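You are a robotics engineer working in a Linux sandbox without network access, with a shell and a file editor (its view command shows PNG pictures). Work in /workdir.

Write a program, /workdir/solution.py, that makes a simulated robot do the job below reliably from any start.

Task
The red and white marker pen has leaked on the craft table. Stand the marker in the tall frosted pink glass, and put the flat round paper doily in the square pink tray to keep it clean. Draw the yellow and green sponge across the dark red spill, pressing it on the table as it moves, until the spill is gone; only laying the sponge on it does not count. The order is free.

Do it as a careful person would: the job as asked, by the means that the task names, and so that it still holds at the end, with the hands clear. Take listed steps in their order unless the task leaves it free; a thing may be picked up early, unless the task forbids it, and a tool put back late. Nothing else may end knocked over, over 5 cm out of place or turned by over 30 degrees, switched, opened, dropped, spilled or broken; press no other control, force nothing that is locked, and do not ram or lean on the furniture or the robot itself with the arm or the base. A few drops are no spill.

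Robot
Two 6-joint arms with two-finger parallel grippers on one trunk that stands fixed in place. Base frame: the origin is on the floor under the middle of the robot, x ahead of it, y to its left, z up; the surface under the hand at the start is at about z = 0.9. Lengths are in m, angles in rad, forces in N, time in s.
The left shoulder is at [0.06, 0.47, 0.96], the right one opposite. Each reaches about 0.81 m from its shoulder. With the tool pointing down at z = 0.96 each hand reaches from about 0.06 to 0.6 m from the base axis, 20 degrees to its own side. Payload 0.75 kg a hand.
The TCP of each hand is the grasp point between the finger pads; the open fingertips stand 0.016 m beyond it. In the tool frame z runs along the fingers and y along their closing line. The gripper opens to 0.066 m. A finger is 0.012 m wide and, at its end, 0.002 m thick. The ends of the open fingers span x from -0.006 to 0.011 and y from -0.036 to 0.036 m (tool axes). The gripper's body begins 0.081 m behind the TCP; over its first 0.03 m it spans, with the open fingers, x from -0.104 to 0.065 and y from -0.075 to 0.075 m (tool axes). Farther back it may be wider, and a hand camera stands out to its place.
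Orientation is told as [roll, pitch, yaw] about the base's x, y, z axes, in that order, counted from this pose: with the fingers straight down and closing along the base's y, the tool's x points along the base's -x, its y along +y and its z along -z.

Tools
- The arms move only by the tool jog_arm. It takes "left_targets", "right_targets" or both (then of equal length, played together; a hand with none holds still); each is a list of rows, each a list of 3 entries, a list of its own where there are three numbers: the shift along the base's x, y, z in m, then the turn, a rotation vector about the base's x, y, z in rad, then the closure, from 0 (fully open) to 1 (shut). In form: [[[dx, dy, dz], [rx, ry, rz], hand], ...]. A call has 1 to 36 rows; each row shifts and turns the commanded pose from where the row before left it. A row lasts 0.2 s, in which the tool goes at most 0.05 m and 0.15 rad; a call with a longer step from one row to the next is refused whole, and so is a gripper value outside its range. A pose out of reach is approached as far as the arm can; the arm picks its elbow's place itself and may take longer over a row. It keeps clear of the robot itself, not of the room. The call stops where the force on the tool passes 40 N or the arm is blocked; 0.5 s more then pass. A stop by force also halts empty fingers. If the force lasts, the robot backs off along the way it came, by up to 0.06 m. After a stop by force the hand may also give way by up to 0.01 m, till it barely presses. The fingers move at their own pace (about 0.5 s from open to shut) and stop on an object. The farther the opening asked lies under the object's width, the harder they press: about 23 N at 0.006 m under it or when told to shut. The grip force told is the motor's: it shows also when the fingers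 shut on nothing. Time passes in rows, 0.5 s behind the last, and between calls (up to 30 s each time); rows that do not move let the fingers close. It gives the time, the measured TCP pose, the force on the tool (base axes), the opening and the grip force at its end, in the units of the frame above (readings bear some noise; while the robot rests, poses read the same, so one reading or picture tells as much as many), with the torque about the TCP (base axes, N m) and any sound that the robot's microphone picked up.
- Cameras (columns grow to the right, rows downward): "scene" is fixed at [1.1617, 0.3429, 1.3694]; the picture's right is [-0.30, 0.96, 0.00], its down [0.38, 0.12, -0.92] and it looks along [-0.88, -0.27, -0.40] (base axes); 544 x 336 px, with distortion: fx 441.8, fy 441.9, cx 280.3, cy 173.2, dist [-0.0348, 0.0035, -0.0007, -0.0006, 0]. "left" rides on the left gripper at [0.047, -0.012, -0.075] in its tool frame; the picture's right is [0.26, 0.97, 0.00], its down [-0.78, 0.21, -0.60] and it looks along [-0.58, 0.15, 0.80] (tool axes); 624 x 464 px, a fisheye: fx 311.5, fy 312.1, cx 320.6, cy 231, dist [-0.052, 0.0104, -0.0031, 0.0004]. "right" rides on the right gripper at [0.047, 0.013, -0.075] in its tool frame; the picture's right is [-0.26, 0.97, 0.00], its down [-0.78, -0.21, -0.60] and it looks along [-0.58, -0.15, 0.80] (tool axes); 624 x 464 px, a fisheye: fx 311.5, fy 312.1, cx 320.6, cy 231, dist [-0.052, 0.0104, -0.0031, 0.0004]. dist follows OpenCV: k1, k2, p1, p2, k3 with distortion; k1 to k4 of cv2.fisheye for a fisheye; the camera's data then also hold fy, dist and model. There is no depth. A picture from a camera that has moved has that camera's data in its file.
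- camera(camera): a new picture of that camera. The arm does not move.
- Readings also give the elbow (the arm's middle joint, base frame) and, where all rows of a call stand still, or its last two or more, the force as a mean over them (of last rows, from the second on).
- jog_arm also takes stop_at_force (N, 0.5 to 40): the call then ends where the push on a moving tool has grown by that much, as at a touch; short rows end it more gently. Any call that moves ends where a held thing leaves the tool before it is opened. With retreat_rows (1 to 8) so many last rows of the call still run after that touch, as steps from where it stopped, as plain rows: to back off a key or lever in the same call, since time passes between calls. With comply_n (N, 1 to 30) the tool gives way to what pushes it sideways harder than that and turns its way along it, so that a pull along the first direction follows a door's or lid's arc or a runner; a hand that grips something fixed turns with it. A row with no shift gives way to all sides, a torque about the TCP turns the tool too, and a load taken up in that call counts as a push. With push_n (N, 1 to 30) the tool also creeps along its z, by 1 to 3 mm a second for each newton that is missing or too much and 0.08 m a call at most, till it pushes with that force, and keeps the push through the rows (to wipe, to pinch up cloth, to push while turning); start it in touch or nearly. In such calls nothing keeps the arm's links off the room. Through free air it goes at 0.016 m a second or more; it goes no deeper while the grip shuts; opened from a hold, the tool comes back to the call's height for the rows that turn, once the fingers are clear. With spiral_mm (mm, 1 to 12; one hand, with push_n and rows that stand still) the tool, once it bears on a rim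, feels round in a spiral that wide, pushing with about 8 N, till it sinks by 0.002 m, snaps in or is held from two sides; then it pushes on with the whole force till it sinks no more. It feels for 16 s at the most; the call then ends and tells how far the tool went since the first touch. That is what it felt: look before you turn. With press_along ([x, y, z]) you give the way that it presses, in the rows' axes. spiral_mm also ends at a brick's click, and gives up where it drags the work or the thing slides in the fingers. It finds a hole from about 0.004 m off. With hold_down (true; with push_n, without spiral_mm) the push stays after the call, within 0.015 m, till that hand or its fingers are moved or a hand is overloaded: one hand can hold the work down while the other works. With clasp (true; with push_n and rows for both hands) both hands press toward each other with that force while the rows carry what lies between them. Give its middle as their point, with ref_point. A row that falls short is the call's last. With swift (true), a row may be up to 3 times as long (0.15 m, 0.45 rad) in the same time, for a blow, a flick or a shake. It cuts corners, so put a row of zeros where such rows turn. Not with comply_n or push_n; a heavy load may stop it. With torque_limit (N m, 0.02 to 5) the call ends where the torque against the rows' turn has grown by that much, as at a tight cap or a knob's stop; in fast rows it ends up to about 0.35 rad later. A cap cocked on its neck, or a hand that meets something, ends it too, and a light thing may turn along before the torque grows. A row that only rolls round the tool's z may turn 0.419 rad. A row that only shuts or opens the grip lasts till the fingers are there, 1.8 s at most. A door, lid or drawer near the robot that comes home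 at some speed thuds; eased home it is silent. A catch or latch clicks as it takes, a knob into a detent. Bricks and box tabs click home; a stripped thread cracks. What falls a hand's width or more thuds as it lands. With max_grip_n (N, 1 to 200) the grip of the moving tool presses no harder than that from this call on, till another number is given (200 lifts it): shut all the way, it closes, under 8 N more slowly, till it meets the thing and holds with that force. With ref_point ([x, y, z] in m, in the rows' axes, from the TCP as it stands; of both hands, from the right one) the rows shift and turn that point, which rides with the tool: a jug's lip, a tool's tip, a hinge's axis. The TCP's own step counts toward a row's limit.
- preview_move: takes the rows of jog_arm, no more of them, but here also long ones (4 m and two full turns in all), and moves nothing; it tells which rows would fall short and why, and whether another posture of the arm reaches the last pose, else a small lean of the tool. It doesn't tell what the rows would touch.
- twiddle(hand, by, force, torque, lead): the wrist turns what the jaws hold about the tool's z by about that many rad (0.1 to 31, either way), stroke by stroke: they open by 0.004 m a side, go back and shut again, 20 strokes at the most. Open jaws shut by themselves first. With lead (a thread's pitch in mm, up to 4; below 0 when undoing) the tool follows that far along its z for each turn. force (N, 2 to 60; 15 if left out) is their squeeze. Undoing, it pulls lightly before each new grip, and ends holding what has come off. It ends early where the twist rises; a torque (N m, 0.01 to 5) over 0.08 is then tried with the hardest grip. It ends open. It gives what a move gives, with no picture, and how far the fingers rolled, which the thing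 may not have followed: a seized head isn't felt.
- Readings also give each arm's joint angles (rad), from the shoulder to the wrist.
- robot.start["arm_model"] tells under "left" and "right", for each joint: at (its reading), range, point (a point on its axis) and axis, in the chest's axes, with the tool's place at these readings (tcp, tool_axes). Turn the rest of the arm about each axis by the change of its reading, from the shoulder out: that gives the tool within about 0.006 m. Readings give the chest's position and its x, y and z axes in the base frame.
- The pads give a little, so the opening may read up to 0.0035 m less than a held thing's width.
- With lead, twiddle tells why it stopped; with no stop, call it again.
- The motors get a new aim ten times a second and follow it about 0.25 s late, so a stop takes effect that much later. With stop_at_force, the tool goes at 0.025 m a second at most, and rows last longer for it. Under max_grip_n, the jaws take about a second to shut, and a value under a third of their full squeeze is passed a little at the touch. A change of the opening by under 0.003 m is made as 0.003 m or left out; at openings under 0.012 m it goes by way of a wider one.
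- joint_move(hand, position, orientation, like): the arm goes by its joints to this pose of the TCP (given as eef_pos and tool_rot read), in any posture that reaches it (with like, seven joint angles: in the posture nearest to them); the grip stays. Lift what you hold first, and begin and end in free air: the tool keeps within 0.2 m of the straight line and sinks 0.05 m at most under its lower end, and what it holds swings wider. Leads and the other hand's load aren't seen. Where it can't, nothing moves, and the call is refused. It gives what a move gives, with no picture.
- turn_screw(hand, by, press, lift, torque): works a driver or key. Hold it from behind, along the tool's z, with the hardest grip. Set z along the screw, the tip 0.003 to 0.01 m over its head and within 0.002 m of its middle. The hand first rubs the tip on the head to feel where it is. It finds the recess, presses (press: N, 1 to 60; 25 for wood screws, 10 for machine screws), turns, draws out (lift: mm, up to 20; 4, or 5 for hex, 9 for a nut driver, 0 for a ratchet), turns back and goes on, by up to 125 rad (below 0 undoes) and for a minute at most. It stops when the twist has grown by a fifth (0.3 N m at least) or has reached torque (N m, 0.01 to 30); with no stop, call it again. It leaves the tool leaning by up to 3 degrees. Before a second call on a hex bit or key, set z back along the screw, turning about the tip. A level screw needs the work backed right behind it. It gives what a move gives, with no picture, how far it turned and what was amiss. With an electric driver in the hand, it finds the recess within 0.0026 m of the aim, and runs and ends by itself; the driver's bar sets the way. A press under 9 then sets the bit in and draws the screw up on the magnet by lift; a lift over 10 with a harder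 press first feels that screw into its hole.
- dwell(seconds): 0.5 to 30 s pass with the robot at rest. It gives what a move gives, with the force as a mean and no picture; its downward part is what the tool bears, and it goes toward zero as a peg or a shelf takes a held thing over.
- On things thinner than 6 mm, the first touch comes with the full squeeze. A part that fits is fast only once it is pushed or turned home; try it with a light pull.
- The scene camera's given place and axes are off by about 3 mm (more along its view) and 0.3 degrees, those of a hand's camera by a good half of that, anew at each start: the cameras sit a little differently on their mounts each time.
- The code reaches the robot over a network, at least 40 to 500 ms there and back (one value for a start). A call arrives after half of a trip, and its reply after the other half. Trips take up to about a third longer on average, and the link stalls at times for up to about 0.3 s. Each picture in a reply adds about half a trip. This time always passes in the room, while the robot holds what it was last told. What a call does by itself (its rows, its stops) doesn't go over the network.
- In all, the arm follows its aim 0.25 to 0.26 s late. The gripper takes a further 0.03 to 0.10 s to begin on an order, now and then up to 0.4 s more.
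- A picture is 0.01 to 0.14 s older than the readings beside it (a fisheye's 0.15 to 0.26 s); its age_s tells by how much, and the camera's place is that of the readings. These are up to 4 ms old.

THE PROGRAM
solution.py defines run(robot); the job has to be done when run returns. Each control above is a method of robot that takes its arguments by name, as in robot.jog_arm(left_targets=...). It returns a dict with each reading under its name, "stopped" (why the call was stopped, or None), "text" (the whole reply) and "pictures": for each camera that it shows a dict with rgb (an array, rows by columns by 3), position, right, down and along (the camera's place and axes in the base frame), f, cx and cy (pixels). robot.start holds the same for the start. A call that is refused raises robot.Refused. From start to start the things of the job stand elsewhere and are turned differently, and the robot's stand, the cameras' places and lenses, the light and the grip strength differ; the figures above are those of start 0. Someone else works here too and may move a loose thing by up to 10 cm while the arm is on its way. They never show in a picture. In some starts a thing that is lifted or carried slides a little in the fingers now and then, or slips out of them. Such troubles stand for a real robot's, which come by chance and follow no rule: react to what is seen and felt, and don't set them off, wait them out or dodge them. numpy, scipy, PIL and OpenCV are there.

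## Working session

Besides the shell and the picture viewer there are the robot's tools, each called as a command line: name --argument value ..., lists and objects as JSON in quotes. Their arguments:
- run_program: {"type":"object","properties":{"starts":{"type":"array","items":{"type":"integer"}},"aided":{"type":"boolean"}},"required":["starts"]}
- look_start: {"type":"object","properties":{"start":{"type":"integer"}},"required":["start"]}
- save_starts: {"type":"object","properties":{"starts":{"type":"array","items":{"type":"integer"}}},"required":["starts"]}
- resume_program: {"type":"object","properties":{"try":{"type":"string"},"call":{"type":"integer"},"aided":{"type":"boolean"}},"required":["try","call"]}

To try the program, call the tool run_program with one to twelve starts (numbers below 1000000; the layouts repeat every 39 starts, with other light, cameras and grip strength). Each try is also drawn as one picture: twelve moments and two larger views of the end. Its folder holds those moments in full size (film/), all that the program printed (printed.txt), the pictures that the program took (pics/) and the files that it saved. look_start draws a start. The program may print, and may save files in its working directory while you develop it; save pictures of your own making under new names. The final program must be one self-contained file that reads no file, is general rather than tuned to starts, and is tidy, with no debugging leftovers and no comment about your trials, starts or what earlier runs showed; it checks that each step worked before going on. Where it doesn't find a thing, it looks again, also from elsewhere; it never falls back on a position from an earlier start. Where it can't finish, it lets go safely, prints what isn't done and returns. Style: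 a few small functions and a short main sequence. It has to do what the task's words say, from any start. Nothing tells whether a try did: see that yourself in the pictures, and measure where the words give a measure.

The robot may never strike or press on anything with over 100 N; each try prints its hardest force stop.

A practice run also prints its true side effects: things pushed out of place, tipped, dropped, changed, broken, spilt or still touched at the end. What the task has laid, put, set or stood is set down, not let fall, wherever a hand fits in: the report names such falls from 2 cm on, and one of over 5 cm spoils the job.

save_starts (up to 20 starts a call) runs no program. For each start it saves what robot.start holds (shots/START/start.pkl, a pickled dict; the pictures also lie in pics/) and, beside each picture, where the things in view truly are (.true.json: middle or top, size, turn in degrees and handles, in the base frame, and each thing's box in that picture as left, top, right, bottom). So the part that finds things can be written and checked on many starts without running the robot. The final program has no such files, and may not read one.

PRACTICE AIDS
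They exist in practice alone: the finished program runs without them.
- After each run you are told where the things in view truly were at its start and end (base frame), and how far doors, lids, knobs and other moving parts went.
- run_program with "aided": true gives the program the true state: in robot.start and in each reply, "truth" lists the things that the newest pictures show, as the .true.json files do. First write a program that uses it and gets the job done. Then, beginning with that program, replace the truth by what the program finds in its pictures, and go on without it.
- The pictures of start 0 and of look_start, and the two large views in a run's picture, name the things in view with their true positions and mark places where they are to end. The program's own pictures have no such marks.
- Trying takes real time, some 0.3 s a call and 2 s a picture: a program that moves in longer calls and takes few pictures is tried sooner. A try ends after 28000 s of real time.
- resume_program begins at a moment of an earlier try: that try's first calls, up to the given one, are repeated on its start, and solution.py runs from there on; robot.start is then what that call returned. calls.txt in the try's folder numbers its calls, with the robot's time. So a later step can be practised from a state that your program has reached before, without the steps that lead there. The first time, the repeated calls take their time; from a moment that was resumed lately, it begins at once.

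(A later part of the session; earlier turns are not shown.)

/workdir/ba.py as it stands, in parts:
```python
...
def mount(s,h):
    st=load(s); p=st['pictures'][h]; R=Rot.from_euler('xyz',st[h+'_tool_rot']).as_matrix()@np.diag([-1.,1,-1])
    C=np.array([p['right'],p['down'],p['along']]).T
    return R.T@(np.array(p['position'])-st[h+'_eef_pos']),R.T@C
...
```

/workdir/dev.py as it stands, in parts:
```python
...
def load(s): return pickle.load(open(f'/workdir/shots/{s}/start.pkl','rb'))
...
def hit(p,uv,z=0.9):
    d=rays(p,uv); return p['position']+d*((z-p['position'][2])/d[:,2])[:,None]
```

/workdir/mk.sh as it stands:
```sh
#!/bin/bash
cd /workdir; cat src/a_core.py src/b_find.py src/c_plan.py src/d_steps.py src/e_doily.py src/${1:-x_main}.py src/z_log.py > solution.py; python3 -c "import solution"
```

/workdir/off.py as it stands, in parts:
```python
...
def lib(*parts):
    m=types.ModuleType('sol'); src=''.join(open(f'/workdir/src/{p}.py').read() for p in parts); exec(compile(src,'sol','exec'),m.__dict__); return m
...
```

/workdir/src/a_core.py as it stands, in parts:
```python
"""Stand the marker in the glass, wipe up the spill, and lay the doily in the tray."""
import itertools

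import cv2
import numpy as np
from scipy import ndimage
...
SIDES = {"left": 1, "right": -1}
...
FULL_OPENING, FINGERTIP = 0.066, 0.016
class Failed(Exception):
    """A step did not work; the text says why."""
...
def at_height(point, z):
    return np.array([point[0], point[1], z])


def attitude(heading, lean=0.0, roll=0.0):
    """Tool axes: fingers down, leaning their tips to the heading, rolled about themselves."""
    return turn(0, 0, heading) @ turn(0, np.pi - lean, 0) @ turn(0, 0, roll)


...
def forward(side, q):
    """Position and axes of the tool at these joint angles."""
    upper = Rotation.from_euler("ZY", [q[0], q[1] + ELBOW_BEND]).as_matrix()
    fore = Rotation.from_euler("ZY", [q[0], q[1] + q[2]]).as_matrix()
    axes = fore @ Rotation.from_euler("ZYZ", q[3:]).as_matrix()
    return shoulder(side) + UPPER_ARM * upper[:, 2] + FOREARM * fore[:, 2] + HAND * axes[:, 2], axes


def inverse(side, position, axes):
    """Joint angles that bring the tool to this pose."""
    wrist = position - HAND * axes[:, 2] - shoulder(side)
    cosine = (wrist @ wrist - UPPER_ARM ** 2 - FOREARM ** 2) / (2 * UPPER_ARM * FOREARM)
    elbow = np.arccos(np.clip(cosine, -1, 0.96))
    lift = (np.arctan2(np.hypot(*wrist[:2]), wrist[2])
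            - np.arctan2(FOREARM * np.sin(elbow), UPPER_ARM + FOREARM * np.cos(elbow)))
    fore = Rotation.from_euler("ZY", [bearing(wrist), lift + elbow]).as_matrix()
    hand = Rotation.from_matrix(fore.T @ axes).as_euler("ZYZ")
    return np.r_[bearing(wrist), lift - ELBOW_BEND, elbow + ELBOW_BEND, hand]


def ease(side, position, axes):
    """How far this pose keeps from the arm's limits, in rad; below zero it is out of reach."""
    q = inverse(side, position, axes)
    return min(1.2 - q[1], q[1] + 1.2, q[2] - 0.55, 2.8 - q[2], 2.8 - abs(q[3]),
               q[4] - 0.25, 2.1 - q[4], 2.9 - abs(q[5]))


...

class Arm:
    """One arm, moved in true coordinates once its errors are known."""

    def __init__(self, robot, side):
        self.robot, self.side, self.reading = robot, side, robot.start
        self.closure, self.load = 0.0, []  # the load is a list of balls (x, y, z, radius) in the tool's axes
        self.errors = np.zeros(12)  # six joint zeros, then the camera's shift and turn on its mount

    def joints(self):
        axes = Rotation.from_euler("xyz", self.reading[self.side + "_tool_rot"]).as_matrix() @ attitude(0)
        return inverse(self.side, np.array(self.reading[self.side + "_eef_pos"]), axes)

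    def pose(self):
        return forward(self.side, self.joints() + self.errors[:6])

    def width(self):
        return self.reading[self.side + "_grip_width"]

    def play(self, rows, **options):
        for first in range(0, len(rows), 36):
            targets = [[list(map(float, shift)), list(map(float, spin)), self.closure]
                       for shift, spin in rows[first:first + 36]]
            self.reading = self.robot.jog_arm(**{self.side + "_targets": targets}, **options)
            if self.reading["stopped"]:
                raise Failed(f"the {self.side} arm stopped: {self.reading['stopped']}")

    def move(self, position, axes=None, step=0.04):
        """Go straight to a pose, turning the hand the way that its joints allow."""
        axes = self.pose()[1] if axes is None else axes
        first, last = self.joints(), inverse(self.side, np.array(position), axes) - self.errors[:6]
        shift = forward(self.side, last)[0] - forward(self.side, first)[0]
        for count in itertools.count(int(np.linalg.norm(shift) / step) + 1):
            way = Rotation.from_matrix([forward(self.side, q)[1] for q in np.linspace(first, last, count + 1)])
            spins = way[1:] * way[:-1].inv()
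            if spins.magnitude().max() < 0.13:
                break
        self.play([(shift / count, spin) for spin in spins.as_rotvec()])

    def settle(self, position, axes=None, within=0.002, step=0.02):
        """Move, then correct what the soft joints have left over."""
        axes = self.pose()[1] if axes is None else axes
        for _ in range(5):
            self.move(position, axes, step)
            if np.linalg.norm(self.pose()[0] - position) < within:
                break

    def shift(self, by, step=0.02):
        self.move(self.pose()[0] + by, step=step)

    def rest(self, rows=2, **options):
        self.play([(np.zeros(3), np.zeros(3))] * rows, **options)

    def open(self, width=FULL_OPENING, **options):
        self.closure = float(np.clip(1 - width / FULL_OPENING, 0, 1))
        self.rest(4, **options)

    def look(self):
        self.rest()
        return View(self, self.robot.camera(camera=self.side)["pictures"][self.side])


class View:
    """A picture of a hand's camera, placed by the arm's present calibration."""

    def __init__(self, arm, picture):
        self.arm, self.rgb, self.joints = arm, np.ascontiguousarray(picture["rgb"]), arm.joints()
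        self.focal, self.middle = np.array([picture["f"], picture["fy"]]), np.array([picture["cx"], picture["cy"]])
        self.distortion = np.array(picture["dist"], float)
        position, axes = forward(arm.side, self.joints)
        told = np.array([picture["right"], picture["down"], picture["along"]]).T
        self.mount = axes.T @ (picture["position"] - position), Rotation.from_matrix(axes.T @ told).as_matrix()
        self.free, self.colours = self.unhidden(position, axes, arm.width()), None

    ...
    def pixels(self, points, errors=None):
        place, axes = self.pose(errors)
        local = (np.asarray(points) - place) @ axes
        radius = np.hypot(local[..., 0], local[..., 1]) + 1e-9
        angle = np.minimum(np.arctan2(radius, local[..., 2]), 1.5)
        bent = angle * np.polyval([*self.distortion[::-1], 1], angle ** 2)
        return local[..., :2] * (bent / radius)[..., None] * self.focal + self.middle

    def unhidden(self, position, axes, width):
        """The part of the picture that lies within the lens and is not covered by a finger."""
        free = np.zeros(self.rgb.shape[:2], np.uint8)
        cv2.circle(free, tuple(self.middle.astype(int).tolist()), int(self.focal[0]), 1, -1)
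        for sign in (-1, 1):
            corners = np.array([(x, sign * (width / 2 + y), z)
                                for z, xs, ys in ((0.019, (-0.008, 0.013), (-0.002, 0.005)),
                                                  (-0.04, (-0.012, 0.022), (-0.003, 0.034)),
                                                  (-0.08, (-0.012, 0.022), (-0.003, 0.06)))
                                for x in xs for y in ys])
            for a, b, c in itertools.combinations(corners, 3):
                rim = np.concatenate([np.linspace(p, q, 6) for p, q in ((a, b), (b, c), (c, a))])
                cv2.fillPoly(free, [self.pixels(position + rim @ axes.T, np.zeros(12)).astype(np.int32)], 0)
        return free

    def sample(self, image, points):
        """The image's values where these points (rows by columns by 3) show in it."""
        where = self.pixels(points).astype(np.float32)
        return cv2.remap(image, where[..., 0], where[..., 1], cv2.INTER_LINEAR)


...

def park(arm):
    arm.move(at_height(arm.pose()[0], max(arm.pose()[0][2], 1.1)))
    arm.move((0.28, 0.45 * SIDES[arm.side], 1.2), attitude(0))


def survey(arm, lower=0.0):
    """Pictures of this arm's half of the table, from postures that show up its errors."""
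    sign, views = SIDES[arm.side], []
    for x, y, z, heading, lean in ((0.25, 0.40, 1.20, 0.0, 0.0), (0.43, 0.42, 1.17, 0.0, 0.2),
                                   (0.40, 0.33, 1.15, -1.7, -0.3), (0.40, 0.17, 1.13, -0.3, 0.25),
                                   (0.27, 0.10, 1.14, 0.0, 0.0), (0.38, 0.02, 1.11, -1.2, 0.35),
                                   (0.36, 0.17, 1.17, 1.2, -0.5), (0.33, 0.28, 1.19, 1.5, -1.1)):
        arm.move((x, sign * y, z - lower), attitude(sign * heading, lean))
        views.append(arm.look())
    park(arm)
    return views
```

View /workdir/pics/v.png

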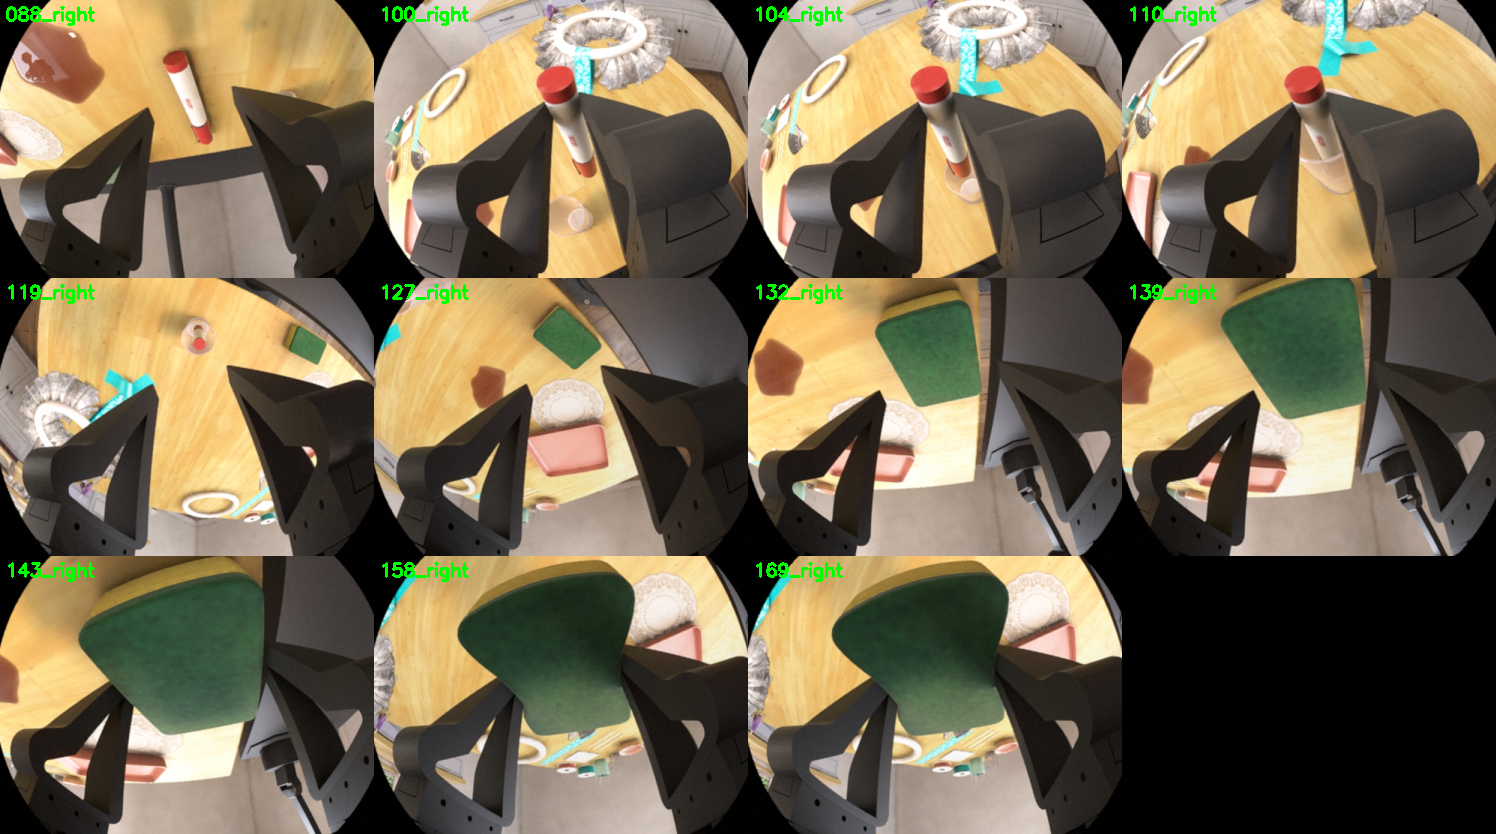

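```bash
cd /workdir; cp -r src src_v1; python3 - <<'E'
import re
s=open('src/a_core.py').read()
s=s.replace('''import itertools

import cv2''','''import itertools
from collections import namedtuple

import cv2''')
s=s.replace('''def inverse(side, position, axes):
    """Joint angles that bring the tool to this pose."""''','''def inverse(side, position, axes, least_bend=0.0):
    """Joint angles that bring the tool to this pose, or as near as it gets with the elbow bent that much."""''')
s=s.replace("elbow = np.arccos(np.clip(cosine, -1, 0.96))","elbow = max(np.arccos(np.clip(cosine, -1, 1)), least_bend)")
s=s.replace("q[2] - 0.55, 2.8 - q[2]","q[2] - 0.75, 2.8 - q[2]")
a=s.index("class Arm:"); b=s.index("class View:")
s=s[:a]+'''class Arm:
    """One arm, moved in true coordinates once its errors are known."""

    def __init__(self, robot, side):
        self.robot, self.side, self.reading = robot, side, robot.start
        self.errors = np.zeros(12)  # six joint zeros, then the camera's shift and turn on its mount
        self.opening, self.parked = FULL_OPENING, False
        self.held, self.source = None, None  # the name of the thing in the hand, and the pose it was taken at
        self.load = []  # balls (x, y, z, radius) in the tool's axes that fill that thing

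    def joints(self):
        axes = Rotation.from_euler("xyz", self.reading[self.side + "_tool_rot"]).as_matrix() @ attitude(0)
        return inverse(self.side, np.array(self.reading[self.side + "_eef_pos"]), axes)

    def pose(self):
        return forward(self.side, self.joints() + self.errors[:6])

    def width(self):
        return self.reading[self.side + "_grip_width"]

    def holding(self):
        return self.width() > self.opening + 0.0006

    def play(self, rows):
        self.parked = False
        for first in range(0, len(rows), 36):
            targets = [[shift.tolist(), spin.tolist(), 1 - self.opening / FULL_OPENING]
                       for shift, spin in rows[first:first + 36]]
            self.reading = self.robot.jog_arm(**{self.side + "_targets": targets})
            if self.reading["stopped"]:
                raise Failed(f"the {self.side} arm stopped: {self.reading['stopped']}")

    def move(self, position, axes=None, step=0.04):
        """Go straight to a pose, turning the hand the way that its joints allow."""
        axes = self.pose()[1] if axes is None else axes
        first, last = self.joints(), inverse(self.side, np.array(position), axes, 0.55) - self.errors[:6]
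        shift = forward(self.side, last)[0] - forward(self.side, first)[0]
        for count in itertools.count(int(np.linalg.norm(shift) / step) + 1):
            way = Rotation.from_matrix([forward(self.side, q)[1] for q in np.linspace(first, last, count + 1)])
            spins = way[1:] * way[:-1].inv()
            if spins.magnitude().max() < 0.13:
                break
        self.play([(shift / count, spin) for spin in spins.as_rotvec()])

    def settle(self, position, axes=None, within=0.003, step=0.02):
        """Move, then correct what the soft joints have left over."""
        axes = self.pose()[1] if axes is None else axes
        for _ in range(5):
            self.move(position, axes, step)
            if np.linalg.norm(self.pose()[0] - position) < within:
                break

    def shift(self, by, step=0.02):
        self.move(self.pose()[0] + by, step=step)

    def rest(self, rows=2):
        self.play([(np.zeros(3), np.zeros(3))] * rows)

    def open(self, opening=FULL_OPENING):
        self.opening = opening
        self.rest(4)

    def take(self, name, opening, points, radius):
        """Close the fingers on a thing, which balls of this radius round these points fill."""
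        self.open(opening)
        if not self.holding():
            raise Failed(f"the fingers missed the {name}")
        self.held, self.source = name, self.pose()
        self.load = [(*point, radius) for point in (np.array(points) - self.source[0]) @ self.source[1]]

    def park(self):
        if not self.parked:
            self.move(at_height(self.pose()[0], max(self.pose()[0][2], 1.12)))
            self.move((0.28, 0.45 * SIDES[self.side], 1.2), attitude(0))
            self.parked = True

    def look(self):
        self.rest()
        return View(self, self.robot.camera(camera=self.side)["pictures"][self.side])


'''+s[b:]
s=s.replace("self.free, self.colours = self.unhidden(position, axes, arm.width()), None","self.free, self.colours = self.unhidden(), None")
a=s.index("    def unhidden("); b=s.index("    def sample(")
s=s[:a]+'''    def unhidden(self):
        """The part of the picture that lies within the lens and is covered neither by a finger nor by the load."""
        position, axes = forward(self.arm.side, self.joints + self.arm.errors[:6])
        free = np.zeros(self.rgb.shape[:2], np.uint8)
        cv2.circle(free, tuple(self.middle.astype(int).tolist()), int(self.focal[0]), 1, -1)
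        for sign in (-1, 1):
            corners = np.array([(x, sign * (self.arm.width() / 2 + y), z)
                                for z, xs, ys in ((0.019, (-0.008, 0.013), (-0.002, 0.005)),
                                                  (-0.04, (-0.012, 0.022), (-0.003, 0.034)),
                                                  (-0.08, (-0.012, 0.022), (-0.003, 0.06)))
                                for x in xs for y in ys])
            for a, b, c in itertools.combinations(corners, 3):
                rim = np.concatenate([np.linspace(p, q, 6) for p, q in ((a, b), (b, c), (c, a))])
                cv2.fillPoly(free, [self.pixels(position + rim @ axes.T).astype(np.int32)], 0)
        free |= cv2.erode((self.rgb[..., 0] > 160).astype(np.uint8), np.ones((7, 7)))  # the fingers are dark
        for *middle, radius in self.arm.load:
            size = self.focal[0] * radius / np.linalg.norm(middle - self.mount[0])
            cv2.circle(free, tuple(self.pixels(position + axes @ middle).astype(int).tolist()), int(size), 0, -1)
        return free

'''+s[b:]
a=s.index("def park(arm):"); b=s.index("def survey(")
s=s[:a]+s[b:]
s=s.replace("    park(arm)\n    return views","    arm.park()\n    return views")
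s=s.replace("(0.38, 0.02, 1.11, -1.2, 0.35)","(0.37, 0.04, 1.10, -1.2, 0.35)")
open('src/a_core.py','w').write(s)
E
python3 - <<'E'
import sys; sys.path.insert(0,'/workdir')
from off import *
from dev import *
S=lib('a_core')
for x, y, z, heading, lean in ((0.25, 0.40, 1.20, 0.0, 0.0), (0.43, 0.42, 1.17, 0.0, 0.2),(0.40, 0.33, 1.15, -1.7, -0.3), (0.40, 0.17, 1.13, -0.3, 0.25),(0.27, 0.10, 1.14, 0.0, 0.0), (0.37, 0.04, 1.10, -1.2, 0.35),(0.36, 0.17, 1.17, 1.2, -0.5), (0.33, 0.28, 1.19, 1.5, -1.1)):
    print(S.inverse('left',np.array([x,y,z]),S.attitude(heading,lean)))
p=load(0)['pictures']['scene']
print(hit(p,[(300,162),(293,160),(307,160)],0.833))
E
```

```text
[-0.353  -0.4018  1.4846  0.      2.0588 -0.353 ]
[-0.1503 -0.022   1.2358  0.0301  1.7299 -0.1425]
[-0.5386  0.1437  1.1128  0.3014  1.9902  1.2704]
[-0.7727  0.2088  1.0827  0.1131  1.6262 -0.4537]
[-1.0546  0.3058  0.8828  0.      1.953  -1.0546]
[-0.909   0.4089  0.9046 -0.0988  1.4921  0.282 ]
[-0.5616  0.1831  1.0428 -0.5025  1.7835 -1.903 ]
[-0.0432 -0.2507  1.7703 -1.1015  1.6187 -1.604 ]
[[-0.1301  0.0099  0.833 ]
 [-0.1403 -0.0166  0.833 ]
 [-0.154   0.0274  0.833 ]]
```

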